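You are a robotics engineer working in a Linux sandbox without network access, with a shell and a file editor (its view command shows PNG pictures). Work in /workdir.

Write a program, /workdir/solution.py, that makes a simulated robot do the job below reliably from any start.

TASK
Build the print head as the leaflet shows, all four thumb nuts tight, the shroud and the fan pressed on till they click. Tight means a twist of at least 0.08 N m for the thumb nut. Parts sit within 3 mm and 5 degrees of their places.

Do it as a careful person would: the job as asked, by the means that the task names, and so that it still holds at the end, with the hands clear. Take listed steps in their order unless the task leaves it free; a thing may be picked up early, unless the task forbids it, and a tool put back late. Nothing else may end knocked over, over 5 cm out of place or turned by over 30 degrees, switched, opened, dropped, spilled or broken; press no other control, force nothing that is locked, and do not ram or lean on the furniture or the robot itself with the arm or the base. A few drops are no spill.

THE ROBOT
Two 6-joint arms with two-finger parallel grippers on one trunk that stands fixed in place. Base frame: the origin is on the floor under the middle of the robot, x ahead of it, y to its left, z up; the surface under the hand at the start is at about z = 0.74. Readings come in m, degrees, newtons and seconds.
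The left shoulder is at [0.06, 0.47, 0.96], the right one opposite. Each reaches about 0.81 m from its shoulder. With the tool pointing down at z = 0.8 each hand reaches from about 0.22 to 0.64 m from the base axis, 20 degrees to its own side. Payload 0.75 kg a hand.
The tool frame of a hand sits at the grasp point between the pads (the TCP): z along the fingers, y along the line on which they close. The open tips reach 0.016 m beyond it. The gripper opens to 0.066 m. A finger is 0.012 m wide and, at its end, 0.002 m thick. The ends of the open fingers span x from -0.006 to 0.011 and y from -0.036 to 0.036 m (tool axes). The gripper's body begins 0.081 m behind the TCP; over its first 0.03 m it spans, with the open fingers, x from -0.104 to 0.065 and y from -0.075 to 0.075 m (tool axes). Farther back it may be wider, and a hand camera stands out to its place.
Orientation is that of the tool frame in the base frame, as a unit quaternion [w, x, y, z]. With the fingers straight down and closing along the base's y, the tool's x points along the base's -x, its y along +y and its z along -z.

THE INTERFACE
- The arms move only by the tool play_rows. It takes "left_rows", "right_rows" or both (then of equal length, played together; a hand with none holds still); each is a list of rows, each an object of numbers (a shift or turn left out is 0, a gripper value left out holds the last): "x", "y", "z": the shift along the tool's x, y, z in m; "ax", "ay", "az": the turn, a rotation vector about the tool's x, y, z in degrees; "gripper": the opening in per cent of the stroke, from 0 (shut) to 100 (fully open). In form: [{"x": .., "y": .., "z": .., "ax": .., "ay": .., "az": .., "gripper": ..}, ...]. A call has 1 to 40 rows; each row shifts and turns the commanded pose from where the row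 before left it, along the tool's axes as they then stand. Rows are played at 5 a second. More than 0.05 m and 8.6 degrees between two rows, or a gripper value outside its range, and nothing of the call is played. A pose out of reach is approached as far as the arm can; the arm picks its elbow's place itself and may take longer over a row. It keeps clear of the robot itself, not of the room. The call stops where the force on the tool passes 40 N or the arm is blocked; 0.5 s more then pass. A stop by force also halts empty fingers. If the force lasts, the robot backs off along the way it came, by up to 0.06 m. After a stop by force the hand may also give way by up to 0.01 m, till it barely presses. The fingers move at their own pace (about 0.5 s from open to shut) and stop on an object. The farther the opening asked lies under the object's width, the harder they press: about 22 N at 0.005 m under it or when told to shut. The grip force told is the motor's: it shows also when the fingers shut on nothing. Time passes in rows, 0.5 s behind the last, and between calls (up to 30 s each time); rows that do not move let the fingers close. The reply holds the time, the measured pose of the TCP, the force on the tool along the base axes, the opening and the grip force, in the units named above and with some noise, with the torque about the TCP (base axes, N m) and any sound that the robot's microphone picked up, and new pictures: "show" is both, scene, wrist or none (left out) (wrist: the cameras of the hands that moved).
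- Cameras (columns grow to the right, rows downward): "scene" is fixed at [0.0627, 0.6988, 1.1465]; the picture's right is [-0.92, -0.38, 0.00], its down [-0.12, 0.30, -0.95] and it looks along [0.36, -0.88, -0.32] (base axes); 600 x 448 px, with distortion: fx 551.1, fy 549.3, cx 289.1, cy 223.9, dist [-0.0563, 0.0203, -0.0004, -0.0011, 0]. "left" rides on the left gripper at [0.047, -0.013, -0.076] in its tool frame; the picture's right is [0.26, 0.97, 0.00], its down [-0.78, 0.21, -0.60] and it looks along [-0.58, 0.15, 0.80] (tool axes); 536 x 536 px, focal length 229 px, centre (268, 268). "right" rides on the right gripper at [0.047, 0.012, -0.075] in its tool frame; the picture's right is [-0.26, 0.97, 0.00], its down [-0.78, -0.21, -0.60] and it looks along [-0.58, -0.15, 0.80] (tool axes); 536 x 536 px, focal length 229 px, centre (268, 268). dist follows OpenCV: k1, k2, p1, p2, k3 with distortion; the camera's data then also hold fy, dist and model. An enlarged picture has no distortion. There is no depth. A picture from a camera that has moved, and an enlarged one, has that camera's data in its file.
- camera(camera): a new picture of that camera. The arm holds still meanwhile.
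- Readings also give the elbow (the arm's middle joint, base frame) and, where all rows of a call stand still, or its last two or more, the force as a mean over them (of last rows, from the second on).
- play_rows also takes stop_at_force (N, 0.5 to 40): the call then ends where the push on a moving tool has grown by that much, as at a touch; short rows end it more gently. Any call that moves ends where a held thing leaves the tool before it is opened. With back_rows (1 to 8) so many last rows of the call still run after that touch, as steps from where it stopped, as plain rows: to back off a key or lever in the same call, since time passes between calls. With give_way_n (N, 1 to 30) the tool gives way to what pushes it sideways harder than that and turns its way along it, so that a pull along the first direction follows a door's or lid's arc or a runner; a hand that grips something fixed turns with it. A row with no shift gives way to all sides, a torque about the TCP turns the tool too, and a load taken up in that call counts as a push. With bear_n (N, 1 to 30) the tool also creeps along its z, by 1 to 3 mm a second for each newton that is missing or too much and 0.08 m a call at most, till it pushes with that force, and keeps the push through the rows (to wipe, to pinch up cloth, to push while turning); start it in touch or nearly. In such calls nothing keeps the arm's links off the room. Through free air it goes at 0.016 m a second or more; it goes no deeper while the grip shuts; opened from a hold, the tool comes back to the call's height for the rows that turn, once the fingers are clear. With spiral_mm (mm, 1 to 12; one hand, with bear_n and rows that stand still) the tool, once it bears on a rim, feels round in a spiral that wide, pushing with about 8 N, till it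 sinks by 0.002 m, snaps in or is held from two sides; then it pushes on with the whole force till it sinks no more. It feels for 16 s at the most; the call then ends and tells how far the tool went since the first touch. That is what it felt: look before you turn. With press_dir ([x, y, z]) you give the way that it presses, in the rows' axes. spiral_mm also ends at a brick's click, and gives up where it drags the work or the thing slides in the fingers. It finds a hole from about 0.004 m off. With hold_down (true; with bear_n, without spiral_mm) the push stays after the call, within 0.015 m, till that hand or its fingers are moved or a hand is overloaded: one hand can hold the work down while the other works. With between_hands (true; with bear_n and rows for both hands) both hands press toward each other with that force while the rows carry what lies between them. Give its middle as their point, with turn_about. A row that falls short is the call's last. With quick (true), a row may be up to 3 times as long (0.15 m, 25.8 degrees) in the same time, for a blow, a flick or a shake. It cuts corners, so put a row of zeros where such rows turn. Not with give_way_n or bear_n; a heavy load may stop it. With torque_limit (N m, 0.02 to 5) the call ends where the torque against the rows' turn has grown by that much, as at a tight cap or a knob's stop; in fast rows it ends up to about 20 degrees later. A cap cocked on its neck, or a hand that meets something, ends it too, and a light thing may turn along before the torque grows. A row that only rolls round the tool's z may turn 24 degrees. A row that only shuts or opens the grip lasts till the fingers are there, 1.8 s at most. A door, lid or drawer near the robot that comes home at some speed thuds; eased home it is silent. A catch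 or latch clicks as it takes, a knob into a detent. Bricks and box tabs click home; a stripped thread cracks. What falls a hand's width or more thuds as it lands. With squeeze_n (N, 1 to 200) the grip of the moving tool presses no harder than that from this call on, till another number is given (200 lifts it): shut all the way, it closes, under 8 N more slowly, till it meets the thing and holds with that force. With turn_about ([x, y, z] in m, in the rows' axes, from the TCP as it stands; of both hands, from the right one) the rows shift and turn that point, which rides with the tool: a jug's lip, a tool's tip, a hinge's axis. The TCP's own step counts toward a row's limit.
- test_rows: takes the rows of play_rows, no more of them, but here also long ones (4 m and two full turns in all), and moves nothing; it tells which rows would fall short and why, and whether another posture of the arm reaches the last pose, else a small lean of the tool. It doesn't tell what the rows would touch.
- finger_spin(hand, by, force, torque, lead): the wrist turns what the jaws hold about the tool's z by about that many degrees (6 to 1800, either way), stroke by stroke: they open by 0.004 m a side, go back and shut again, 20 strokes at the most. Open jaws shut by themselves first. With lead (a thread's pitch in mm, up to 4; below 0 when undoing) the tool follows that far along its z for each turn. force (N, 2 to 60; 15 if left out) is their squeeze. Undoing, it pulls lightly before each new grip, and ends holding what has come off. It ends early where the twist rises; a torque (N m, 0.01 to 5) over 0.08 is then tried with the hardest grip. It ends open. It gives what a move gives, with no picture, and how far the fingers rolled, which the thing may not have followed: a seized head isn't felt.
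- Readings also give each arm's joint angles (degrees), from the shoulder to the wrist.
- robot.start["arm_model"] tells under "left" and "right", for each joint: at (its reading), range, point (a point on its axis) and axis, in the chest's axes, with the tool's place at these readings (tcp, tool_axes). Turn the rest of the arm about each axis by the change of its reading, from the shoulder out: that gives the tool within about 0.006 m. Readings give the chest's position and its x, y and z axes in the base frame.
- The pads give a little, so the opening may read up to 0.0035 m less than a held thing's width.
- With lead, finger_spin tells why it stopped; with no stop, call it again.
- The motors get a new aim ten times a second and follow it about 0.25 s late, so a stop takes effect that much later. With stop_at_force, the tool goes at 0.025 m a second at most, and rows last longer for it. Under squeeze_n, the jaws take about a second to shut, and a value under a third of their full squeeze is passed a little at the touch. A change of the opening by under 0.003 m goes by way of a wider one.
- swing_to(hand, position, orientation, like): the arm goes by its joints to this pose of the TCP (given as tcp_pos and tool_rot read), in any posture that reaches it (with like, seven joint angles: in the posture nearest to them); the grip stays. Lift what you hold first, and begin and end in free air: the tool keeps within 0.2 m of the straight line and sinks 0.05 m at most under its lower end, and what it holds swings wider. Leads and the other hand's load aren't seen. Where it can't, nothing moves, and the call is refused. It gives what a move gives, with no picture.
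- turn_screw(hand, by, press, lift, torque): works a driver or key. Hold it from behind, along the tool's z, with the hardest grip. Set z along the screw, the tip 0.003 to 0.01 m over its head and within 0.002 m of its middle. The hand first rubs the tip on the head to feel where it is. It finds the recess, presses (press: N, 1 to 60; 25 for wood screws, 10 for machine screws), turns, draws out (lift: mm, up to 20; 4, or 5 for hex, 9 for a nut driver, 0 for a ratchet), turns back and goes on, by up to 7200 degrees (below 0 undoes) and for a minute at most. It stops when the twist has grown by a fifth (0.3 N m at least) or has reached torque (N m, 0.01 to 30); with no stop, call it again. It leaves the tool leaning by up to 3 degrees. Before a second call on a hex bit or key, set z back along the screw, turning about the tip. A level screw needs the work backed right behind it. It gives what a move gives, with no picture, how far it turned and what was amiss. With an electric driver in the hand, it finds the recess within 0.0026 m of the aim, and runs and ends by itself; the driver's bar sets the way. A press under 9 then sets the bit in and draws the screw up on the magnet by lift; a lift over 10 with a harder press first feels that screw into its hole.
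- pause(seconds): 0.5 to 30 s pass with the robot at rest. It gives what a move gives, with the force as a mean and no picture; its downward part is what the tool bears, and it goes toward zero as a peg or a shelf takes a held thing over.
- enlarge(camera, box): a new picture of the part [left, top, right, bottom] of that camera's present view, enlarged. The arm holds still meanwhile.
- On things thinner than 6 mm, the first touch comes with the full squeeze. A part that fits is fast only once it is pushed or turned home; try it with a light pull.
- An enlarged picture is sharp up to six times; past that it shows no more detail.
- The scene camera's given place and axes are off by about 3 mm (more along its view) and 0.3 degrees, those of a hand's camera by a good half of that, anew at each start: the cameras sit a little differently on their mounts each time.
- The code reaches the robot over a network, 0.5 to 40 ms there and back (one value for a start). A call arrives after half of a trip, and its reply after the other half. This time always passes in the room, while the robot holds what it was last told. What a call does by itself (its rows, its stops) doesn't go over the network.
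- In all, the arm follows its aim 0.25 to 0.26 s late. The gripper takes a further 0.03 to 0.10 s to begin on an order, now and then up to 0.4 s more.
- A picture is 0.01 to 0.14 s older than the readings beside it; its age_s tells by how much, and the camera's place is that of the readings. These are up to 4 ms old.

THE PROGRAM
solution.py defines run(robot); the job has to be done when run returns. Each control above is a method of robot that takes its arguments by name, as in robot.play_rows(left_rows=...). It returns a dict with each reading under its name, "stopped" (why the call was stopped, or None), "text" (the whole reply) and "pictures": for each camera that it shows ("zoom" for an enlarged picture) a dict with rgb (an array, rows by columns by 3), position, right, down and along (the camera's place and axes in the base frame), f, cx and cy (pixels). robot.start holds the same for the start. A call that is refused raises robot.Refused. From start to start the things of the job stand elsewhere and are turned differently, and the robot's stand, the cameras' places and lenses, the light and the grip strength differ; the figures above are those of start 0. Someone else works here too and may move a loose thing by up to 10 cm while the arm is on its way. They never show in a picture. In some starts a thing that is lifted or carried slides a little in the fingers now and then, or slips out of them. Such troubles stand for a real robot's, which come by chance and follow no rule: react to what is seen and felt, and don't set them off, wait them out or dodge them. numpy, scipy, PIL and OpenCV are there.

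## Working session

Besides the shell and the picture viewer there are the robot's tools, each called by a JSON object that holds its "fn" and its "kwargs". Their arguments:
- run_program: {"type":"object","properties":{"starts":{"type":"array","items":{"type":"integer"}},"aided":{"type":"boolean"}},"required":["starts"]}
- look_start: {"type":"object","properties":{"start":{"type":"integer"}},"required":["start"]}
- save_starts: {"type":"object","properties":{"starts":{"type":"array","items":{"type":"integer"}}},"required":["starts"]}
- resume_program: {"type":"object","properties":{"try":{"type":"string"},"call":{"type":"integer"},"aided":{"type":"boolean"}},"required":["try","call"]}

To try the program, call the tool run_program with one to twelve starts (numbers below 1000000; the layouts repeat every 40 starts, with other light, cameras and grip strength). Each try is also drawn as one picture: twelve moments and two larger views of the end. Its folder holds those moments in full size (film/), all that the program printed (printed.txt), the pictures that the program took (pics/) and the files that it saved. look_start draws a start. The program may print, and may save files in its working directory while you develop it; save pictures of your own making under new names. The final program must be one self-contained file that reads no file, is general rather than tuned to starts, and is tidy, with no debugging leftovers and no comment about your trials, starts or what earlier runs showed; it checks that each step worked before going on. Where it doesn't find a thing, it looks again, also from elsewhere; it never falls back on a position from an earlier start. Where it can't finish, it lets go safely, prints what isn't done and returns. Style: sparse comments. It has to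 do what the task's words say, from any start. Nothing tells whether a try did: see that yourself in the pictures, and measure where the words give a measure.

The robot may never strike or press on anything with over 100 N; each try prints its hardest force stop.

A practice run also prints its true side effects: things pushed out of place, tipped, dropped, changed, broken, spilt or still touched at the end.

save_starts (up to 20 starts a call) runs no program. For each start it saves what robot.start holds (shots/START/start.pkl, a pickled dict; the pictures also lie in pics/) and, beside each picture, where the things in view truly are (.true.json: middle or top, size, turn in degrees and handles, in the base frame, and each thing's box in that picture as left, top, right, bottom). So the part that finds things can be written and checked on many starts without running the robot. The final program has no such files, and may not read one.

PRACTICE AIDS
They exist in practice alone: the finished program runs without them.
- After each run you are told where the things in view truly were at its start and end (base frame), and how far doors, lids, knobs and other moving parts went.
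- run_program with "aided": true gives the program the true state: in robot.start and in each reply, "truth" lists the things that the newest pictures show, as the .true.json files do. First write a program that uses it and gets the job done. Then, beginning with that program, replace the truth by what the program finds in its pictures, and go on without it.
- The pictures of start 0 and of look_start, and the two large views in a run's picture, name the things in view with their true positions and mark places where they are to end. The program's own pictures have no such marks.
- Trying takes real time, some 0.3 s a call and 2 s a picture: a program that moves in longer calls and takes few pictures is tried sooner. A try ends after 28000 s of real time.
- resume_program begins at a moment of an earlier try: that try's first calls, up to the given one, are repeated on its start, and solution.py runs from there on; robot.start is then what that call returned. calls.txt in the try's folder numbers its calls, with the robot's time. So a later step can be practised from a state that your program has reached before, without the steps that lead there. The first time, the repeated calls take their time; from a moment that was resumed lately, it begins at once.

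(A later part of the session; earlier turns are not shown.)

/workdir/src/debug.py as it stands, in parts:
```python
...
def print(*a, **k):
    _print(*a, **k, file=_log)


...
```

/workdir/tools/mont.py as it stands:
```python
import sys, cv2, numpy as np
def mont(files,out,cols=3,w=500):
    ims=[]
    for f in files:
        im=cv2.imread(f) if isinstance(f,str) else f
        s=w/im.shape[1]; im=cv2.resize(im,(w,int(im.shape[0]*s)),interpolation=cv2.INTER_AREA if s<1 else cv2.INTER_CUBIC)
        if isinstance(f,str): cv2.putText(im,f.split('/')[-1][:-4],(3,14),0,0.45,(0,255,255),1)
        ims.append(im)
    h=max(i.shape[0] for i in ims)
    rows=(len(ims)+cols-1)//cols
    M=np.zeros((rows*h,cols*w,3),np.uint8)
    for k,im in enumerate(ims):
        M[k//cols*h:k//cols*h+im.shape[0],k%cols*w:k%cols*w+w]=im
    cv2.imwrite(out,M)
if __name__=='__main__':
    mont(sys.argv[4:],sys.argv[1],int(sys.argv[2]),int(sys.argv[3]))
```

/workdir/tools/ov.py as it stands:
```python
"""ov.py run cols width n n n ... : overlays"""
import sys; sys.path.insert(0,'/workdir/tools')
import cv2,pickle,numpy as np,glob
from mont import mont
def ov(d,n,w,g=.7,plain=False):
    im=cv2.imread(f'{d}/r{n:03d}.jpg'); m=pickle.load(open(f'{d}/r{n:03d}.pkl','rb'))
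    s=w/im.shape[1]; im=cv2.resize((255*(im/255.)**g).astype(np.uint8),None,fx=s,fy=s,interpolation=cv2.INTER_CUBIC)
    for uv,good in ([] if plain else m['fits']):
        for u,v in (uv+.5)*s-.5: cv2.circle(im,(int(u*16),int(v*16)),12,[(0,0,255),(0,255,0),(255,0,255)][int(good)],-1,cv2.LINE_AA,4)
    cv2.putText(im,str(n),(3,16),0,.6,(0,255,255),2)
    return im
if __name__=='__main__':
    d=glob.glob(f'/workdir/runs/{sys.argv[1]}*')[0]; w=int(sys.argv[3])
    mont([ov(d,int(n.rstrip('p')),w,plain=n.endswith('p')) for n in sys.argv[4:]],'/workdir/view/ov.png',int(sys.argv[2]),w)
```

{"fn": "run_program", "kwargs": {"starts": [0,1,2,3,5,7,8,9,16,19], "aided": true}}

```text
start 0: the program ran to its end; ended at 804 s after 876 calls; force stops 1, the hardest at 47 N; side effects: ph nut3 is still touched; picture: runs/030_start0/film.png
truly, at the start (base frame, m): carriage plate middle [0.445, -0.043, 0.76], turned -86.0 degrees; round spacer middle [0.537, -0.117, 0.744], turned 172.0 degrees; carriage wheel middle [0.318, -0.034, 0.745], turned -101.0 degrees; round spacer middle [0.305, 0.084, 0.744], turned -10.0 degrees; carriage wheel middle [0.33, 0.032, 0.745], turned 40.0 degrees; hex spacer middle [0.445, 0.201, 0.744], turned -169.0 degrees; carriage wheel middle [0.573, -0.312, 0.745], turned 93.0 degrees; hex spacer middle [0.364, -0.03, 0.744], turned -70.0 degrees; carriage wheel middle [0.499, -0.299, 0.745], turned 24.0 degrees; hot end mount middle [0.551, 0.09, 0.753], turned -101.0 degrees; hot end middle [0.369, 0.099, 0.751], turned -56.0 degrees; thumb nut middle [0.571, -0.043, 0.745], turned 142.0 degrees; thumb nut middle [0.605, -0.195, 0.745], turned 30.0 degrees; thumb nut middle [0.362, -0.221, 0.745], turned 172.0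 degrees; thumb nut middle [0.414, -0.201, 0.745], turned -3.0 degrees; fan shroud middle [0.499, -0.192, 0.755], turned 91.0 degrees
truly, at the end (base frame, m): carriage plate middle [0.316, -0.418, 0.888], turned -17.0 degrees; round spacer middle [0.353, -0.397, 0.914], turned -153.0 degrees; carriage wheel middle [0.347, -0.399, 0.921], turned -121.0 degrees; round spacer middle [0.293, -0.379, 0.866], turned 123.0 degrees; carriage wheel middle [0.286, -0.381, 0.873], turned -120.0 degrees; hex spacer middle [0.351, -0.454, 0.896], turned -164.0 degrees; carriage wheel middle [0.344, -0.456, 0.903], turned -50.0 degrees; carriage wheel middle [0.284, -0.438, 0.854], turned -168.0 degrees; hot end mount middle [0.304, -0.422, 0.901], turned -17.0 degrees; hot end middle [0.369, 0.099, 0.751], turned -56.0 degrees; thumb nut middle [0.571, -0.043, 0.745], turned 142.0 degrees; thumb nut middle [0.605, -0.195, 0.745], turned 30.0 degrees; thumb nut middle [0.274, -0.385, 0.887], turned 77.0 degrees; thumb nut middle [0.333, -0.404, 0.938], turned -24.0 degrees; fan shroud middle [0.387, -0.253, 0.755], turned 19.0 degrees; hot end fan middle [0.393, -0.167, 0.745], turned 58.0 degrees

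start 1: the program ran to its end; ended at 1166 s after 994 calls; force stops 0; side effects: none; picture: runs/030_start1/film.png
truly, at the start (base frame, m): carriage plate middle [0.467, 0.008, 0.76], turned 114.0 degrees; round spacer middle [0.379, 0.167, 0.744], turned 85.0 degrees; carriage wheel middle [0.361, 0.089, 0.745], turned -123.0 degrees; round spacer middle [0.411, 0.108, 0.744], turned -94.0 degrees; carriage wheel middle [0.29, -0.037, 0.745], turned -162.0 degrees; hex spacer middle [0.358, 0.195, 0.744], turned -4.0 degrees; carriage wheel middle [0.271, -0.16, 0.745], turned 64.0 degrees; hex spacer middle [0.334, 0.296, 0.744], turned -85.0 degrees; carriage wheel middle [0.61, -0.078, 0.745], turned 3.0 degrees; hot end mount middle [0.49, 0.181, 0.753], turned -77.0 degrees; hot end middle [0.594, 0.015, 0.751], turned -47.0 degrees; thumb nut middle [0.318, -0.309, 0.745], turned 37.0 degrees; thumb nut middle [0.604, -0.13, 0.745], turned 118.0 degrees; thumb nut middle [0.372, -0.355, 0.745], turned -133.0 degrees; thumb nut middle [0.544, -0.12, 0.745], turned 18.0 degrees; fan shroud middle [0.596, 0.106, 0.755], turned -151.0 degrees
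truly, at the end (base frame, m): carriage plate middle [0.245, -0.019, 0.76], turned 26.0 degrees; carriage wheel middle [0.196, -0.01, 0.76], turned 101.0 degrees; round spacer middle [0.268, 0.026, 0.75], turned 68.0 degrees; carriage wheel middle [0.268, 0.025, 0.76], turned 166.0 degrees; carriage wheel middle [0.223, -0.063, 0.76], turned -50.0 degrees; carriage wheel middle [0.295, -0.028, 0.76], turned 29.0 degrees; hot end mount middle [0.246, -0.019, 0.778], turned 26.0 degrees; hot end middle [0.245, -0.017, 0.784], turned 26.0 degrees; thumb nut middle [0.196, -0.009, 0.779], turned 173.0 degrees; thumb nut middle [0.295, -0.028, 0.779], turned -51.0 degrees; thumb nut middle [0.268, 0.026, 0.779], turned 27.0 degrees; thumb nut middle [0.223, -0.063, 0.779], turned -143.0 degrees; fan shroud middle [0.246, -0.019, 0.789], turned -154.0 degrees; hot end fan middle [0.246, -0.019, 0.804], turned 26.0 degrees; blue lead middle [0.346, -0.42, 0.743]; guide post middle [0.455, 0.479, 0.776], turned -90.0 degrees

start 2: the program ran to its end; ended at 463 s after 512 calls; force stops 0; side effects: none; picture: runs/030_start2/film.png
truly, at the start (base frame, m): carriage plate middle [0.571, 0.015, 0.76], turned 38.0 degrees; round spacer middle [0.268, -0.193, 0.744], turned 148.0 degrees; carriage wheel middle [0.418, -0.323, 0.745], turned 6.0 degrees; round spacer middle [0.499, -0.095, 0.744], turned -57.0 degrees; carriage wheel middle [0.597, -0.155, 0.745], turned -92.0 degrees; hex spacer middle [0.337, 0.117, 0.744], turned 0.0 degrees; carriage wheel middle [0.251, -0.102, 0.745], turned -13.0 degrees; hex spacer middle [0.289, -0.128, 0.744], turned -40.0 degrees; carriage wheel middle [0.615, -0.284, 0.745], turned 138.0 degrees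; hot end mount middle [0.416, 0.011, 0.753], turned -128.0 degrees; hot end middle [0.467, 0.12, 0.751], turned -80.0 degrees; thumb nut middle [0.259, -0.238, 0.745], turned 17.0 degrees; thumb nut middle [0.402, -0.102, 0.745], turned -33.0 degrees; thumb nut middle [0.275, 0.096, 0.745], turned 13.0 degrees; thumb nut middle [0.372, -0.185, 0.745], turned 60.0 degrees; fan shroud middle [0.307, -0.071, 0.755], turned 82.0 degrees
truly, at the end (base frame, m): carriage plate middle [0.31, 0.076, 0.76], turned 58.0 degrees; round spacer middle [0.263, 0.058, 0.75], turned -107.0 degrees; carriage wheel middle [0.263, 0.058, 0.76], turned -162.0 degrees; round spacer middle [0.306, 0.126, 0.75], turned -14.0 degrees; carriage wheel middle [0.597, -0.155, 0.745], turned -92.0 degrees; hex spacer middle [0.314, 0.026, 0.75], turned -13.0 degrees; carriage wheel middle [0.251, -0.102, 0.745], turned -13.0 degrees; carriage wheel middle [0.615, -0.284, 0.745], turned 138.0 degrees; hot end mount middle [0.416, 0.011, 0.753], turned -128.0 degrees; hot end middle [0.467, 0.12, 0.751], turned -80.0 degrees; thumb nut middle [0.259, -0.238, 0.745], turned 17.0 degrees; thumb nut middle [0.402, -0.102, 0.745], turned -33.0 degrees; thumb nut middle [0.378, 0.148, 0.745], turned 34.0 degrees; thumb nut middle [0.372, -0.185, 0.745], turned 60.0 degrees; fan shroud middle [0.307, -0.071, 0.755], turned 82.0 degrees; hot end fan middle [0.476, -0.238, 0.745], turned -56.0 degrees

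start 3: the program ran to its end; ended at 590 s after 535 calls; force stops 1, the hardest at 40 N; side effects: ph nut3 is still touched; picture: runs/030_start3/film.png
truly, at the start (base frame, m): carriage plate middle [0.551, 0.367, 0.76], turned -170.0 degrees; round spacer middle [0.336, 0.136, 0.744], turned 45.0 degrees; carriage wheel middle [0.422, 0.381, 0.745], turned -31.0 degrees; round spacer middle [0.422, 0.318, 0.744], turned 153.0 degrees; carriage wheel middle [0.37, 0.024, 0.745], turned -146.0 degrees; hex spacer middle [0.263, 0.185, 0.744], turned 70.0 degrees; carriage wheel middle [0.474, 0.118, 0.745], turned -105.0 degrees; hex spacer middle [0.435, 0.131, 0.744], turned 101.0 degrees; carriage wheel middle [0.284, 0.227, 0.745], turned -59.0 degrees; hot end mount middle [0.419, 0.227, 0.753], turned 11.0 degrees; hot end middle [0.276, 0.112, 0.751], turned -159.0 degrees; thumb nut middle [0.558, -0.189, 0.745], turned 19.0 degrees; thumb nut middle [0.475, -0.089, 0.745], turned -130.0 degrees; thumb nut middle [0.398, -0.04, 0.745], turned 1.0 degrees; thumb nut middle [0.372, -0.096, 0.745], turned 61.0 degrees; fan shroud middle [0.551, 0.083, 0.755], turned -143.0 degrees
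truly, at the end (base frame, m): carriage plate middle [0.297, -0.409, 0.902], turned -122.0 degrees; carriage wheel middle [0.293, -0.36, 0.907], turned 42.0 degrees; carriage wheel middle [0.34, -0.395, 0.921], turned -62.0 degrees; carriage wheel middle [0.253, -0.424, 0.882], turned -170.0 degrees; carriage wheel middle [0.3, -0.459, 0.895], turned -111.0 degrees; hot end mount middle [0.29, -0.412, 0.918], turned -122.0 degrees; hot end middle [0.276, 0.112, 0.751], turned -159.0 degrees; thumb nut middle [0.558, -0.189, 0.745], turned 19.0 degrees; thumb nut middle [0.475, -0.089, 0.745], turned -130.0 degrees; thumb nut middle [0.397, -0.026, 0.745], turned 32.0 degrees; thumb nut middle [0.332, -0.398, 0.942], turned 29.0 degrees; fan shroud middle [0.551, 0.083, 0.755], turned -143.0 degrees; hot end fan middle [0.374, -0.24, 0.745], turned -77.0 degrees; blue lead middle [0.346, -0.37, 0.743]; black lead middle [0.346, -0.5, 0.743]; guide post middle [0.455, 0.529, 0.776], turned -90.0 degrees

start 5: the program ran to its end; ended at 2248 s after 2642 calls; force stops 0; side effects: none; picture: runs/030_start5/film.png
truly, at the start (base frame, m): carriage plate middle [0.456, -0.006, 0.76], turned -90.0 degrees; round spacer middle [0.273, 0.013, 0.744], turned -120.0 degrees; carriage wheel middle [0.462, -0.232, 0.745], turned 89.0 degrees; round spacer middle [0.553, 0.092, 0.744], turned 62.0 degrees; carriage wheel middle [0.356, -0.127, 0.745], turned -111.0 degrees; hex spacer middle [0.531, 0.041, 0.744], turned 51.0 degrees; carriage wheel middle [0.437, -0.142, 0.745], turned 63.0 degrees; hex spacer middle [0.292, 0.245, 0.744], turned 126.0 degrees; carriage wheel middle [0.634, 0.059, 0.745], turned -95.0 degrees; hot end mount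 middle [0.441, 0.182, 0.753], turned -11.0 degrees; hot end middle [0.596, -0.018, 0.751], turned 57.0 degrees; thumb nut middle [0.451, -0.093, 0.745], turned -162.0 degrees; thumb nut middle [0.501, -0.098, 0.745], turned -3.0 degrees; thumb nut middle [0.365, -0.06, 0.745], turned -23.0 degrees; thumb nut middle [0.588, 0.058, 0.745], turned 7.0 degrees; fan shroud middle [0.541, -0.196, 0.755], turned 159.0 degrees
truly, at the end (base frame, m): carriage plate middle [0.255, 0.013, 0.76], turned -136.0 degrees; round spacer middle [0.304, 0.02, 0.75], turned -91.0 degrees; carriage wheel middle [0.247, -0.036, 0.76], turned -46.0 degrees; carriage wheel middle [0.304, 0.02, 0.76], turned -143.0 degrees; carriage wheel middle [0.262, 0.063, 0.76], turned 101.0 degrees; hex spacer middle [0.262, 0.063, 0.75], turned -34.0 degrees; carriage wheel middle [0.205, 0.008, 0.76], turned -56.0 degrees; hot end mount middle [0.255, 0.014, 0.778], turned -136.0 degrees; hot end middle [0.596, -0.018, 0.751], turned 57.0 degrees; thumb nut middle [0.246, -0.036, 0.779], turned -18.0 degrees; thumb nut middle [0.263, 0.063, 0.779], turned 154.0 degrees; thumb nut middle [0.304, 0.02, 0.779], turned 79.0 degrees; thumb nut middle [0.297, 0.265, 0.745], turned 13.0 degrees; fan shroud middle [0.541, -0.196, 0.755], turned 159.0 degrees; hot end fan middle [0.36, -0.373, 0.745], turned -20.0 degrees; blue lead middle [0.346, -0.47, 0.743]

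start 7: the program ran to its end; ended at 323 s after 369 calls; force stops 0; side effects: none; picture: runs/030_start7/film.png
truly, at the start (base frame, m): carriage plate middle [0.405, -0.001, 0.76], turned 151.0 degrees; round spacer middle [0.378, 0.213, 0.744], turned -54.0 degrees; carriage wheel middle [0.336, -0.364, 0.745], turned -21.0 degrees; round spacer middle [0.512, 0.041, 0.744], turned -106.0 degrees; carriage wheel middle [0.245, 0.02, 0.745], turned -17.0 degrees; hex spacer middle [0.304, -0.027, 0.744], turned -30.0 degrees; carriage wheel middle [0.368, -0.225, 0.745], turned 30.0 degrees; hex spacer middle [0.356, 0.13, 0.744], turned 71.0 degrees; carriage wheel middle [0.407, -0.116, 0.745], turned 55.0 degrees; hot end mount middle [0.543, 0.227, 0.753], turned -87.0 degrees; hot end middle [0.309, 0.209, 0.751], turned -147.0 degrees; thumb nut middle [0.544, 0.002, 0.745], turned -142.0 degrees; thumb nut middle [0.577, -0.197, 0.745], turned 14.0 degrees; thumb nut middle [0.267, -0.155, 0.745], turned -108.0 degrees; thumb nut middle [0.565, 0.043, 0.745], turned 104.0 degrees; fan shroud middle [0.477, -0.117, 0.755], turned 8.0 degrees
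truly, at the end (base frame, m): carriage plate middle [0.282, -0.001, 0.76], turned 173.0 degrees; round spacer middle [0.318, -0.035, 0.75], turned -63.0 degrees; carriage wheel middle [0.336, -0.364, 0.745], turned -21.0 degrees; round spacer middle [0.238, -0.026, 0.75], turned -174.0 degrees; carriage wheel middle [0.25, 0.137, 0.745], turned -17.0 degrees; hex spacer middle [0.214, -0.187, 0.744], turned -57.0 degrees; carriage wheel middle [0.368, -0.225, 0.745], turned 30.0 degrees; hex spacer middle [0.325, 0.024, 0.75], turned 129.0 degrees; carriage wheel middle [0.407, -0.116, 0.745], turned 55.0 degrees; hot end mount middle [0.543, 0.227, 0.753], turned -87.0 degrees; hot end middle [0.309, 0.209, 0.751], turned -147.0 degrees; thumb nut middle [0.544, 0.002, 0.745], turned -142.0 degrees; thumb nut middle [0.577, -0.197, 0.745], turned 14.0 degrees; thumb nut middle [0.267, -0.155, 0.745], turned -108.0 degrees; thumb nut middle [0.565, 0.043, 0.745], turned 104.0 degrees; fan shroud middle [0.477, -0.117, 0.755], turned 8.0 degrees

start 8: the program ran to its end; ended at 681 s after 618 calls; force stops 0; side effects: none; picture: runs/030_start8/film.png
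truly, at the start (base frame, m): carriage plate middle [0.578, 0.092, 0.76], turned 163.0 degrees; round spacer middle [0.326, -0.092, 0.744], turned -173.0 degrees; carriage wheel middle [0.39, -0.195, 0.745], turned 30.0 degrees; round spacer middle [0.362, -0.075, 0.744], turned -105.0 degrees; carriage wheel middle [0.453, 0.122, 0.745], turned 10.0 degrees; hex spacer middle [0.593, -0.01, 0.744], turned 60.0 degrees; carriage wheel middle [0.62, -0.214, 0.745], turned 162.0 degrees; hex spacer middle [0.652, 0.206, 0.744], turned 163.0 degrees; carriage wheel middle [0.365, 0.119, 0.745], turned -15.0 degrees; hot end mount middle [0.502, 0.246, 0.753], turned -119.0 degrees; hot end middle [0.374, 0.225, 0.751], turned 85.0 degrees; thumb nut middle [0.629, -0.307, 0.745], turned -11.0 degrees; thumb nut middle [0.454, -0.206, 0.745], turned 160.0 degrees; thumb nut middle [0.524, -0.286, 0.745], turned -30.0 degrees; thumb nut middle [0.496, -0.18, 0.745], turned -74.0 degrees; fan shroud middle [0.46, -0.061, 0.755], turned 2.0 degrees
truly, at the end (base frame, m): carriage plate middle [0.339, -0.055, 0.764], turned 142.0 degrees; round spacer middle [0.338, -0.175, 0.744], turned 163.0 degrees; carriage wheel middle [0.39, -0.195, 0.745], turned 30.0 degrees; carriage wheel middle [0.453, 0.122, 0.745], turned 10.0 degrees; carriage wheel middle [0.62, -0.214, 0.745], turned 162.0 degrees; hex spacer middle [0.652, 0.206, 0.744], turned 163.0 degrees; carriage wheel middle [0.365, 0.119, 0.745], turned -15.0 degrees; hot end mount middle [0.502, 0.246, 0.753], turned -119.0 degrees; hot end middle [0.374, 0.225, 0.751], turned 85.0 degrees; thumb nut middle [0.629, -0.307, 0.745], turned -11.0 degrees; thumb nut middle [0.454, -0.206, 0.745], turned 160.0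 degrees; thumb nut middle [0.524, -0.286, 0.745], turned -30.0 degrees; thumb nut middle [0.496, -0.18, 0.745], turned -74.0 degrees; fan shroud middle [0.46, -0.061, 0.755], turned 2.0 degrees; hot end fan middle [0.445, 0.004, 0.745], turned -18.0 degrees; blue lead middle [0.396, -0.42, 0.743]

start 9: the program ran to its end; ended at 1059 s after 932 calls; force stops 0; side effects: none; picture: runs/030_start9/film.png
truly, at the start (base frame, m): carriage plate middle [0.519, 0.004, 0.76], turned -147.0 degrees; round spacer middle [0.349, 0.207, 0.744], turned 136.0 degrees; carriage wheel middle [0.654, -0.172, 0.745], turned 36.0 degrees; round spacer middle [0.433, 0.095, 0.744], turned 36.0 degrees; carriage wheel middle [0.466, -0.355, 0.745], turned -118.0 degrees; hex spacer middle [0.304, 0.198, 0.744], turned 74.0 degrees; carriage wheel middle [0.663, -0.239, 0.745], turned -6.0 degrees; hex spacer middle [0.528, 0.146, 0.744], turned 61.0 degrees; carriage wheel middle [0.621, -0.086, 0.745], turned 162.0 degrees; hot end mount middle [0.605, 0.289, 0.753], turned 58.0 degrees; hot end middle [0.605, 0.144, 0.751], turned 97.0 degrees; thumb nut middle [0.352, 0.035, 0.745], turned 119.0 degrees; thumb nut middle [0.347, -0.17, 0.745], turned -110.0 degrees; thumb nut middle [0.517, -0.125, 0.745], turned -146.0 degrees; thumb nut middle [0.311, 0.085, 0.745], turned -30.0 degrees; fan shroud middle [0.513, -0.253, 0.755], turned -22.0 degrees
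truly, at the end (base frame, m): carriage plate middle [0.349, -0.003, 0.76], turned 172.0 degrees; carriage wheel middle [0.393, 0.021, 0.76], turned 119.0 degrees; carriage wheel middle [0.385, -0.038, 0.76], turned -155.0 degrees; hex spacer middle [0.393, 0.021, 0.75], turned 113.0 degrees; carriage wheel middle [0.306, -0.028, 0.76], turned 84.0 degrees; hex spacer middle [0.314, 0.032, 0.75], turned -54.0 degrees; carriage wheel middle [0.314, 0.032, 0.76], turned -159.0 degrees; hot end mount middle [0.349, -0.003, 0.778], turned 172.0 degrees; hot end middle [0.348, -0.005, 0.784], turned 172.0 degrees; thumb nut middle [0.305, -0.028, 0.779], turned -79.0 degrees; thumb nut middle [0.385, -0.038, 0.779], turned 42.0 degrees; thumb nut middle [0.313, 0.032, 0.779], turned 45.0 degrees; thumb nut middle [0.393, 0.021, 0.779], turned 135.0 degrees; fan shroud middle [0.349, -0.003, 0.789], turned -7.0 degrees; hot end fan middle [0.349, -0.003, 0.804], turned 173.0 degrees; blue lead middle [0.396, -0.47, 0.743]

start 16: the program ran to its end; ended at 1155 s after 936 calls; force stops 0; side effects: none; picture: runs/030_start16/film.png
truly, at the start (base frame, m): carriage plate middle [0.526, 0.099, 0.76], turned -93.0 degrees; round spacer middle [0.42, 0.096, 0.744], turned -34.0 degrees; carriage wheel middle [0.366, -0.115, 0.745], turned 113.0 degrees; round spacer middle [0.583, 0.293, 0.744], turned 70.0 degrees; carriage wheel middle [0.656, -0.232, 0.745], turned -162.0 degrees; hex spacer middle [0.451, 0.022, 0.744], turned 62.0 degrees; carriage wheel middle [0.392, 0.024, 0.745], turned -178.0 degrees; hex spacer middle [0.296, 0.402, 0.744], turned -25.0 degrees; carriage wheel middle [0.323, 0.154, 0.745], turned 43.0 degrees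; hot end mount middle [0.431, 0.313, 0.753], turned -27.0 degrees; hot end middle [0.529, -0.071, 0.751], turned -109.0 degrees; thumb nut middle [0.56, -0.02, 0.745], turned -101.0 degrees; thumb nut middle [0.642, -0.153, 0.745], turned 78.0 degrees; thumb nut middle [0.425, -0.025, 0.745], turned -119.0 degrees; thumb nut middle [0.403, 0.133, 0.745], turned -82.0 degrees; fan shroud middle [0.508, -0.291, 0.755], turned -13.0 degrees
truly, at the end (base frame, m): carriage plate middle [0.323, 0.035, 0.76], turned 69.0 degrees; round spacer middle [0.281, 0.009, 0.75], turned -170.0 degrees; carriage wheel middle [0.309, 0.083, 0.76], turned 169.0 degrees; round spacer middle [0.309, 0.084, 0.75], turned -172.0 degrees; carriage wheel middle [0.365, 0.062, 0.76], turned 114.0 degrees; hex spacer middle [0.365, 0.063, 0.75], turned 174.0 degrees; carriage wheel middle [0.281, 0.009, 0.76], turned 100.0 degrees; carriage wheel middle [0.337, -0.012, 0.76], turned 81.0 degrees; hot end mount middle [0.323, 0.035, 0.778], turned 69.0 degrees; hot end middle [0.529, -0.071, 0.751], turned -109.0 degrees; thumb nut middle [0.365, 0.062, 0.779], turned 35.0 degrees; thumb nut middle [0.337, -0.013, 0.779], turned -159.0 degrees; thumb nut middle [0.309, 0.083, 0.779], turned -50.0 degrees; thumb nut middle [0.281, 0.009, 0.779], turned -121.0 degrees; fan shroud middle [0.508, -0.291, 0.755], turned -13.0 degrees; hot end fan middle [0.628, 0.042, 0.745], turned 9.0 degrees

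start 19: the program ran to its end; ended at 147 s after 182 calls; force stops 0; side effects: none; picture: runs/030_start19/film.png
truly, at the start (base frame, m): carriage plate middle [0.466, 0.113, 0.76], turned -166.0 degrees; carriage wheel middle [0.438, -0.251, 0.745], turned 116.0 degrees; round spacer middle [0.341, 0.289, 0.744], turned -139.0 degrees; carriage wheel middle [0.482, -0.029, 0.745], turned -90.0 degrees; hex spacer middle [0.589, 0.005, 0.744], turned -170.0 degrees; carriage wheel middle [0.421, -0.023, 0.745], turned -126.0 degrees; hex spacer middle [0.346, 0.105, 0.744], turned -82.0 degrees; carriage wheel middle [0.668, -0.248, 0.745], turned -134.0 degrees; hot end mount middle [0.524, 0.245, 0.753], turned -105.0 degrees; hot end middle [0.328, -0.119, 0.751], turned 164.0 degrees; thumb nut middle [0.374, 0.003, 0.745], turned 140.0 degrees; thumb nut middle [0.421, -0.335, 0.745], turned -26.0 degrees; thumb nut middle [0.331, 0.025, 0.745], turned -23.0 degrees; thumb nut middle [0.647, 0.052, 0.745], turned 110.0 degrees; fan shroud middle [0.402, -0.139, 0.755], turned -119.0 degrees; hot end fan middle [0.502, -0.171, 0.745], turned -167.0 degrees
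truly, at the end (base frame, m): carriage plate middle [0.34, 0.201, 0.76], turned 172.0 degrees; round spacer middle [0.651, -0.174, 0.744], turned 15.0 degrees; carriage wheel middle [0.438, -0.251, 0.745], turned 116.0 degrees; round spacer middle [0.376, 0.165, 0.75], turned -148.0 degrees; carriage wheel middle [0.482, -0.029, 0.745], turned -90.0 degrees; hex spacer middle [0.589, 0.005, 0.744], turned -170.0 degrees; carriage wheel middle [0.421, -0.023, 0.745], turned -126.0 degrees; hex spacer middle [0.346, 0.105, 0.744], turned -82.0 degrees; carriage wheel middle [0.668, -0.248, 0.745], turned -134.0 degrees; hot end mount middle [0.524, 0.245, 0.753], turned -105.0 degrees; hot end middle [0.328, -0.119, 0.751], turned 164.0 degrees; thumb nut middle [0.374, 0.003, 0.745], turned 140.0 degrees; thumb nut middle [0.421, -0.335, 0.745], turned -26.0 degrees; thumb nut middle [0.331, 0.025, 0.745], turned -23.0 degrees; thumb nut middle [0.647, 0.052, 0.745], turned 110.0 degrees; fan shroud middle [0.402, -0.139, 0.755], turned -119.0 degrees
```

```bash
cd /workdir; cp solution.py view/sol030.py; for s in 0 1 2 3 5 7 8 9 16 19; do echo "#### $s"; grep -E 'Trying|Stopped|STOP|END|While|built|HEARD|CLICKED' runs/030_start$s/log.txt | grep -v -i twist | cut -c1-130 | uniq -c | awk '{$1=$1};1' | head -14 | tr '\n' '|'; echo; done
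```

```text
#### 0
1 STOP right stopped in row 4 (right hand): the torque grew by the amount asked; the commanded pose is now the measured one|1 Trying again: the plate is not where it was.|1 Stopped: the plate was not found again. Not fitted: nut, nut, nut, hotend, shroud, fan.|1 STOP right stopped in row 8 (right hand): the force on the tool passed its limit at 47 N (the readings are from after the stop);|1 While laying a part down, the right arm did not get through.|1 END clock 804 calls 876 real 2775|
#### 1
1 STOP right stopped in row 11 (right hand): the torque grew by the amount asked; the commanded pose is now the measured one|1 STOP right stopped in row 8 (right hand): the torque grew by the amount asked; the commanded pose is now the measured one|1 STOP right stopped in row 3 (right hand): the torque grew by the amount asked; the commanded pose is now the measured one|1 STOP right stopped in row 9 (right hand): the torque grew by the amount asked; the commanded pose is now the measured one|1 HEARD 952 snap|1 CLICKED True|1 HEARD 979 snap, pop|1 CLICKED True|1 The print head is built.|1 END clock 1166 calls 994 real 2989|
#### 2
1 Trying again: the round is not where it was.|10 Trying again: the fingers missed the wheel.|1 Stopped: too many setbacks. Not fitted: wheel, wheel, wheel, mount, nut, nut, nut, nut, hotend, shroud, fan.|1 END clock 463 calls 512 real 733|
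#### 3
1 Trying again: the plate is not where it was.|1 Stopped: the plate was not found again. Not fitted: nut, nut, nut, nut, hotend, shroud, fan.|1 STOP right stopped in row 10 (right hand): the force on the tool passed its limit at 40 N (the readings are from after the stop)|1 While laying a part down, the right arm did not get through.|1 END clock 590 calls 535 real 2218|
#### 5
1 STOP right stopped in row 9 (right hand): the torque grew by the amount asked; the commanded pose is now the measured one|1 STOP right stopped in row 8 (right hand): the torque grew by the amount asked; the commanded pose is now the measured one|1 STOP right stopped in row 12 (right hand): the torque grew by the amount asked; the commanded pose is now the measured one|10 Trying again: the nut would not start.|1 Stopped: too many setbacks. Not fitted: nut, hotend, shroud, fan.|1 END clock 2248 calls 2642 real 4181|
#### 7
10 Trying again: the fingers missed the hex.|1 Stopped: too many setbacks. Not fitted: hex, wheel, wheel, wheel, wheel, mount, nut, nut, nut, nut, hotend, shroud, fan.|1 END clock 323 calls 369 real 515|
#### 8
9 Trying again: the plate is not where it was.|1 Stopped: the plate was not found again. Not fitted: round, round, hex, hex, wheel, wheel, wheel, wheel, mount, nut, nut, nut, nut,|1 END clock 681 calls 618 real 1171|
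#### 9
1 Trying again: the wheel is not where it was.|1 STOP right stopped in row 4 (right hand): the torque grew by the amount asked; the commanded pose is now the measured one|1 STOP left stopped in row 7 (left hand): the torque grew by the amount asked; the commanded pose is now the measured one|1 STOP left stopped in row 8 (left hand): the torque grew by the amount asked; the commanded pose is now the measured one|1 STOP right stopped in row 13 (right hand): the torque grew by the amount asked; the commanded pose is now the measured one|1 HEARD 890 snap|1 CLICKED True|1 HEARD 912 snap|1 CLICKED True|1 The print head is built.|1 END clock 1059 calls 932 real 2486|
#### 16
1 STOP left stopped in row 12 (left hand): the torque grew by the amount asked; the commanded pose is now the measured one|1 STOP right stopped in row 7 (right hand): the torque grew by the amount asked; the commanded pose is now the measured one|1 STOP left stopped in row 15 (left hand): the torque grew by the amount asked; the commanded pose is now the measured one|1 Stopped: a thumb nut would not get tight. Not fitted: nut, hotend, shroud, fan.|1 END clock 1155 calls 936 real 2799|
#### 19
10 Trying again: there is no round within reach.|1 Stopped: too many setbacks. Not fitted: round, hex, hex, wheel, wheel, wheel, wheel, mount, nut, nut, nut, nut, hotend, shroud, fa|1 END clock 147 calls 182 real 305|
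```

```bash
cd /workdir; show(){ n=$(grep -n "$2" runs/030_start$1/log.txt | sed -n "${5:-1}p" | cut -d: -f1); sed -n "$((n-$3)),$((n+$4))p" runs/030_start$1/log.txt | cut -c1-${6:-190}; }; echo "#### 2"; show 2 'missed the wheel' 14 0; grep -E 'closed|== pick' runs/030_start2/log.txt | tail -8; echo "#### 7"; show 7 'missed the hex' 14 0;  grep -E 'closed|== pick|down' runs/030_start7/log.txt | sed -n '4,6p;18,26p'; echo "#### 19"; grep -E 'found round|forget|== ' runs/030_start19/log.txt | head -12
```

```text
#### 2
    TRUE wheel [0.263, 0.058, 0.76] yaw -162.0 tilt 0 [0.755, 0.765] mine [261.5  58.8 755.3]
    TRUE plate [0.31, 0.076, 0.76] yaw 58.0 tilt 0 [0.74, 0.78] mine [307.9  77.4 740. ]
== pick wheel [ 251.2  -101.38] right tilt 20 0 width 0.024 clock 307
   pic 206 (call 373, 313 s) plate 0.63/318 s1 [-0.1, 0.2, -0.4]; mount 0.65/261 s6 [1.0, -1.1, 0.5]; shroud 0.70/174 s1 [0.4, 0.8, -0.2]; hotend 0.61/197 s1 [-0.8, -0.2, 0.6]; wheel 0.83/10
    settle [  1.27  -2.71 -33.9   -0.51   0.03  -0.3 ]
    settle [ 0.34 -0.63 -1.55 -0.35  0.02 -0.23]
   pic 207 (call 375, 315 s) plate 0.63/295 s1 [-0.4, 0.3, -0.3]; mount 0.61/248 s4 [0.9, -0.6, -0.1]; shroud 0.69/176 s1 [0.0, 0.2, 0.3]; hotend 0.62/190 s1 [-0.6, -0.2, 0.4]; wheel 0.82/10
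    settle [  0.11   0.31 -10.03  -0.24  -0.13   0.04]
    settle [ -0.11  -0.04 -10.1   -0.3   -0.1    0.04]
    settle [ -0.3   -0.24 -10.23  -0.34  -0.08   0.04]
    settle [ -0.5   -0.56 -10.32  -0.36  -0.06   0.04]
    settle [ -0.58  -0.73 -10.34  -0.38  -0.05   0.04]
    TRUE wheel [0.251, -0.102, 0.745] yaw -13.0 tilt 0 [0.74, 0.75] mine [ 251.3 -101.1  740. ]
    closed 0.0 [ -1.01  -0.83 -10.37  -0.35   0.07  -0.09]
Trying again: the fingers missed the wheel.
== pick wheel [ 251.05 -101.13] right tilt 20 0 width 0.024 clock 400
    closed 0.0 [ -0.87  -1.79 -10.47  -0.04   0.04   0.05]
== pick wheel [ 251.12 -101.14] right tilt 20 0 width 0.024 clock 416
    closed 0.0 [  0.77   2.19 -11.16   0.5   -0.29  -0.12]
== pick wheel [ 251.04 -101.21] right tilt 20 0 width 0.024 clock 432
    closed 0.0 [  0.66  -0.35 -12.05  -0.09  -0.09  -0.29]
== pick wheel [ 251.01 -101.17] right tilt 20 0 width 0.024 clock 447
    closed 0.0 [ -1.49   0.26 -12.47   0.05   0.41   0.08]
#### 7
== pick hex [ 212.42 -185.63] right tilt 0 0 width 0.012 clock 192
   pic 109 (call 212, 198 s) plate 0.61/400 s2 [0.6, -0.3, -0.7]; mount 0.60/400 s1 [0.2, -0.1, -0.1]; hotend 0.63/171 s1 [-0.2, 0.4, 0.4]; fan 0.82/196 s0 [0.1, 0.0, 0.1]; wheel 0.79/96 s2 
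    settle [ -2.65   3.47 -28.04   0.41  -0.07  -3.7 ]
    settle [ -2.25   3.35 -25.99   0.46  -0.1   -3.75]
    settle [ -2.17   3.43 -25.73   0.49  -0.13  -3.75]
    settle [ -2.08   3.53 -25.64   0.51  -0.14  -3.75]
   pic 110 (call 216, 200 s) plate 0.62/400 s1 [0.3, 0.3, -0.4]; mount 0.60/400 s1 [0.2, 0.0, -0.0]; hotend 0.59/175 s1 [-0.0, 0.5, 0.1]; fan 0.81/196 s0 [-0.2, 0.1, 0.2]; wheel 0.74/96 s1 [
    settle [ -2.07   3.69 -41.56   0.53  -0.14  -4.47]
    settle [ -1.99   3.75 -41.43   0.51  -0.13  -4.47]
    settle [ -2.04   3.81 -41.44   0.49  -0.12  -4.46]
    settle [ -1.95   3.9  -41.35   0.51  -0.13  -4.47]
    settle [ -1.95   3.91 -41.27   0.51  -0.13  -4.47]
    TRUE hex [0.214, -0.187, 0.744] yaw -57.0 tilt 0 [0.74, 0.749] mine [ 212.1 -185.7  740. ]
    closed 0.0 [ -1.9    4.02 -41.19   0.55  -0.11  -4.51]
Trying again: the fingers missed the hex.
== pick hex [304.24 -25.92] right tilt 0 0 width 0.012 clock 74
    closed 0.0111 [-0.15  0.52  0.71 -0.1  -0.14 -0.19]
    down [ 212.5 -185. ] [  0.36   0.25 -21.26   1.25  -0.37  -1.48] press -9.2
== pick hex [ 212.84 -185.61] right tilt 0 0 width 0.012 clock 208
    closed 0.0 [  2.03   0.09 -54.18   0.22   0.07  -6.01]
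== pick hex [ 213.3  -184.94] right tilt 0 0 width 0.012 clock 221
    closed 0.0 [  0.92  -1.69 -48.17  -0.01  -0.23  -3.77]
== pick hex [ 212.44 -185.7 ] right tilt 0 0 width 0.012 clock 234
    closed 0.0 [  2.14   0.42 -51.76   0.16  -0.26   0.06]
== pick hex [ 212.24 -185.67] right tilt 0 0 width 0.012 clock 246
    closed 0.0 [ -2.32   0.26 -42.43   0.08   0.23   0.21]
== pick hex [ 212.54 -185.17] right tilt 0 0 width 0.012 clock 259
#### 19
  found round [347.93 282.24] -0 0.63 1.00
  found round [772.02 214.53] -0 0.64 0.88
== site [0.34 0.2 ] []
== pick plate [466.94 108.1 ] left tilt 0 0 width 0.005 clock 51
== pick round [343.19 286.31] left tilt 0 0 width 0.012 clock 72
```

```bash
cd /workdir; grep -B2 'found round \[772' runs/030_start19/log.txt | cut -c1-150; n=$(grep -B1 'found round \[772' runs/030_start19/log.txt | head -1 | awk '{print $2}'); sed -n '376,378p' runs/030_start2/calls.txt | cut -c1-400; show(){ n=$(grep -n "$2" runs/030_start$1/log.txt | sed -n "${5:-1}p" | cut -d: -f1); sed -n "$((n-$3)),$((n+$4))p" runs/030_start$1/log.txt | grep -v settle | cut -c1-${6:-150}; }; echo "#### 8"; show 8 'plate is not' 22 8; python3 tools/ov.py 030_start19 1 400 $n; cp view/ov.png view/b.png; python3 - <<'EOF'
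import cv2,numpy as np
a=cv2.imread('/workdir/view/b.png'); f=cv2.imread('/workdir/runs/030_start8/film.png'); print(f.shape)
f=cv2.resize(f,None,fx=1100/f.shape[1],fy=1100/f.shape[1],interpolation=cv2.INTER_AREA)
o=np.zeros((max(f.shape[0],400),1100+a.shape[1],3),np.uint8); o[:f.shape[0],:1100]=f; o[:a.shape[0],1100:]=a; cv2.imwrite('/workdir/view/a.png',o)
EOF
```

```text
   spot pic  [778. 215.] ['round']
   pic 33 (call 38, 9 s) round 0.64/108 c0.88 s0 +0/0
  found round [772.02 214.53] -0 0.64 0.88
376 316.1 s play_rows
377 316.8 s play_rows
378 317.6 s play_rows
#### 8
   pic 81 (call 116, 85 s) plate 0.71/214 s2 [0.1, 0.5, -0.1]; mount 0.81/81 s1 [-0.3, -0.1, -0.0] +0/0
    TRUE plate [0.578, 0.092, 0.76] yaw 163.0 tilt 0 [0.74, 0.78] mine [579.1  94.8 740. ]
    closed 0.0043 [ 0.59  0.54  0.38 -0.17  0.07  0.15]
   pic 82 (call 121, 91 s)  +0/0
    grip 0.58/114 s0 [-39.1  -18.47  38.65] moved [ 0.18  0.1   0.49 -0.09  0.05 -0.07] w 0.0043
   pic 83 (call 122, 91 s)  +0/0
    down [340. -50.] [-1.75  0.09  0.6  -0.04  0.38  0.05] press 0.5
   pic 84 (call 126, 95 s) plate 0.55/236 s1 [-0.2, -1.5, -0.7]; fan 0.82/48 s6 [-0.1, 3.2, 0.6]; wheel 0.74/16 s1 [0.8, -0.1, -1.6]; nut 0.52/70 s1 [
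    TRUE plate [0.34, -0.056, 0.764] yaw 141.0 tilt 5 [0.739, 0.789] mine [341.4 -51.9 740. ]
== pick round [ 337.29 -157.6 ] right tilt 0 0 width 0.012 clock 95
   pic 85 (call 129, 103 s) plate 0.56/157 s9 [1.2, 1.5, 1.2]; mount 0.84/64 s3 [-0.2, 0.0, -2.2]; shroud 0.64/257 s3 [0.6, 0.1, -1.1]; fan 0.72/170 s
   pic 86 (call 131, 105 s) plate 0.54/157 s6 [0.7, 0.8, 1.1]; mount 0.74/73 s1 [-0.4, 0.2, -0.6]; shroud 0.64/231 s2 [0.4, 0.0, -0.8]; fan 0.73/158 s
    TRUE round [0.337, -0.16, 0.744] yaw 166.0 tilt 0 [0.74, 0.749] mine [ 336.8 -158.5  740. ]
    closed 0.0108 [-1.05 -1.29  0.01 -0.27  0.26  0.1 ]
   pic 87 (call 136, 112 s) !plate 0.44/182 s35 [-0.1, -4.6, 3.9]; shroud 0.73/70 s0 [0.0, -0.7, -0.2]; fan 0.81/122 s1 [0.3, -0.3, -0.7]; nut 0.81/70
   pic 88 (call 137, 112 s) !plate 0.40/181 s11 [0.2, -5.1, 2.0]; shroud 0.74/69 s0 [-0.0, 0.1, 0.0]; fan 0.81/122 s1 [0.0, -0.1, -0.2]; nut 0.80/70 s
Trying again: the plate is not where it was.
   pic 89 (call 140, 117 s) shroud 0.75/63 s0 [0.5, -0.1, 0.2]; fan 0.77/70 s1 [-0.1, 0.9, -0.9]; wheel 0.82/102 s1 [0.7, -0.6, -2.7]; wheel 0.75/66 s
   spot pic  [344. -54.] ['plate']
   pic 90 (call 141, 117 s) plate 0.45/316 c1.00 s9 +0/0
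  found plate [341.28 -53.09] 143 0.45 1.00
  gather ['plate']
   pic 91 (call 143, 119 s) plate 0.47/320 s13 [1.1, -1.9, 2.2]; mount 0.87/63 s8 [-2.4, 1.2, -2.1]; shroud 0.77/110 s2 [-0.2, 0.5, -0.5]; fan 0.72/41
   pic 92 (call 145, 122 s) shroud 0.69/185 s2 [1.4, 0.9, 0.1]; fan 0.83/34 s0 [-0.0, 0.3, -0.1]; wheel 0.80/57 s0 [0.4, 0.3, -0.3]; hex 0.50/93 s1 [3
    grip 0.76/90 s0 [ 4.91 -0.08 17.36] moved [-0.29 -0.08 -0.11  0.01  0.19 -0.03] w 0.0108
(1000, 1280, 3)[ WARN:0@0.011] global loadsave.cpp:275 findDecoder imread_('/workdir/runs/030_start19/r204.jpg'): can't open/read file: check file path/integrity
Traceback (most recent call last):
  File "/workdir/tools/ov.py", line 14, in <module>
    mont([ov(d,int(n.rstrip('p')),w,plain=n.endswith('p')) for n in sys.argv[4:]],'/workdir/view/ov.png',int(sys.argv[2]),w)
          ~~^^^^^^^^^^^^^^^^^^^^^^^^^^^^^^^^^^^^^^^^^^^^^^
  File "/workdir/tools/ov.py", line 6, in ov
    im=cv2.imread(f'{d}/r{n:03d}.jpg'); m=pickle.load(open(f'{d}/r{n:03d}.pkl','rb'))
                                                      ~~~~^^^^^^^^^^^^^^^^^^^^^^^^^^
FileNotFoundError: [Errno 2] No such file or directory: '/workdir/runs/030_start19/r204.pkl'
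Traceback (most recent call last):
  File "<stdin>", line 4, in <module>
ValueError: could not broadcast input array from shape (1040,1560,3) into shape (859,1560,3)
```

View /workdir/view/a.png

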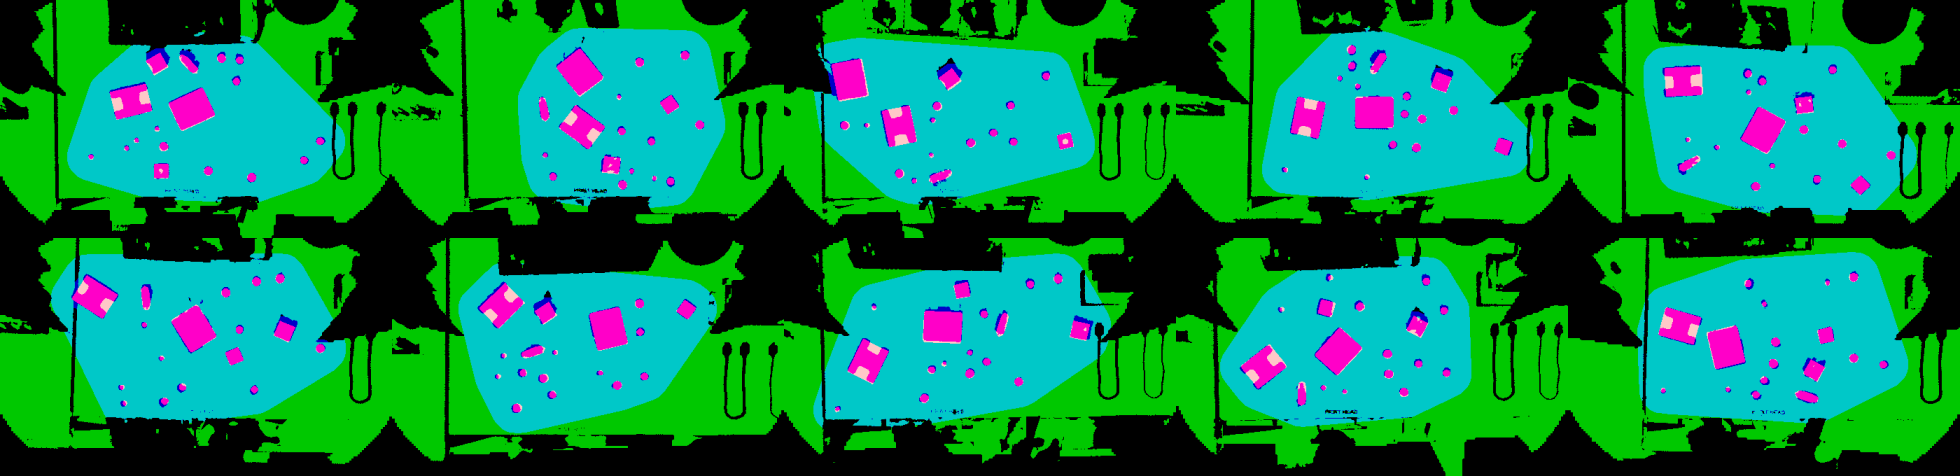

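```bash
cd /workdir; ls; wc -l src/*.py tools/*.py; ls runs | tail -15
```

```text
cal0.pkl
cal12.pkl
cal5.pkl
exp1.py
exp2.py
exp3.py
fit1.pkl
o1.txt
pics
runs
shots
solution.py
src
start0
tools
view
   332 src/arm.py
   105 src/base.py
   215 src/bench.py
   131 src/debug.py
   113 src/find.py
   330 src/handle.py
   160 src/job.py
   120 src/kin.py
   132 src/models.py
   154 src/plan.py
   186 src/see.py
   122 src/shape.py
   110 src/t1.py
    18 src/t2.py
    19 src/t3.py
   144 src/t4.py
   191 src/t5.py
    21 src/t6.py
    26 src/t7.py
    21 tools/an1.py
    24 tools/an2.py
    20 tools/an3.py
    12 tools/an4.py
    15 tools/an5.py
    36 tools/an6.py
    25 tools/an7.py
    23 tools/an8.py
    18 tools/bias.py
    16 tools/blob1.py
    16 tools/build.py
    33 tools/colours.py
    37 tools/det.py
    29 tools/dev.py
    99 tools/fake.py
    24 tools/fit1.py
    51 tools/fit2.py
    34 tools/fit3.py
    48 tools/fit4.py
    16 tools/lay.py
    44 tools/meas.py
    16 tools/mont.py
    14 tools/ov.py
    33 tools/par.py
    27 tools/par_asm.py
    21 tools/par_mount.py
    22 tools/par_plate.py
    23 tools/par_small.py
    36 tools/rect.py
    32 tools/replay.py
    11 tools/sub.py
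     6 tools/sv.py
  3511 total
029_start2
029_start3
029_start5
029_start7
029_start9
030_start0
030_start1
030_start16
030_start19
030_start2
030_start3
030_start5
030_start7
030_start8
030_start9
```

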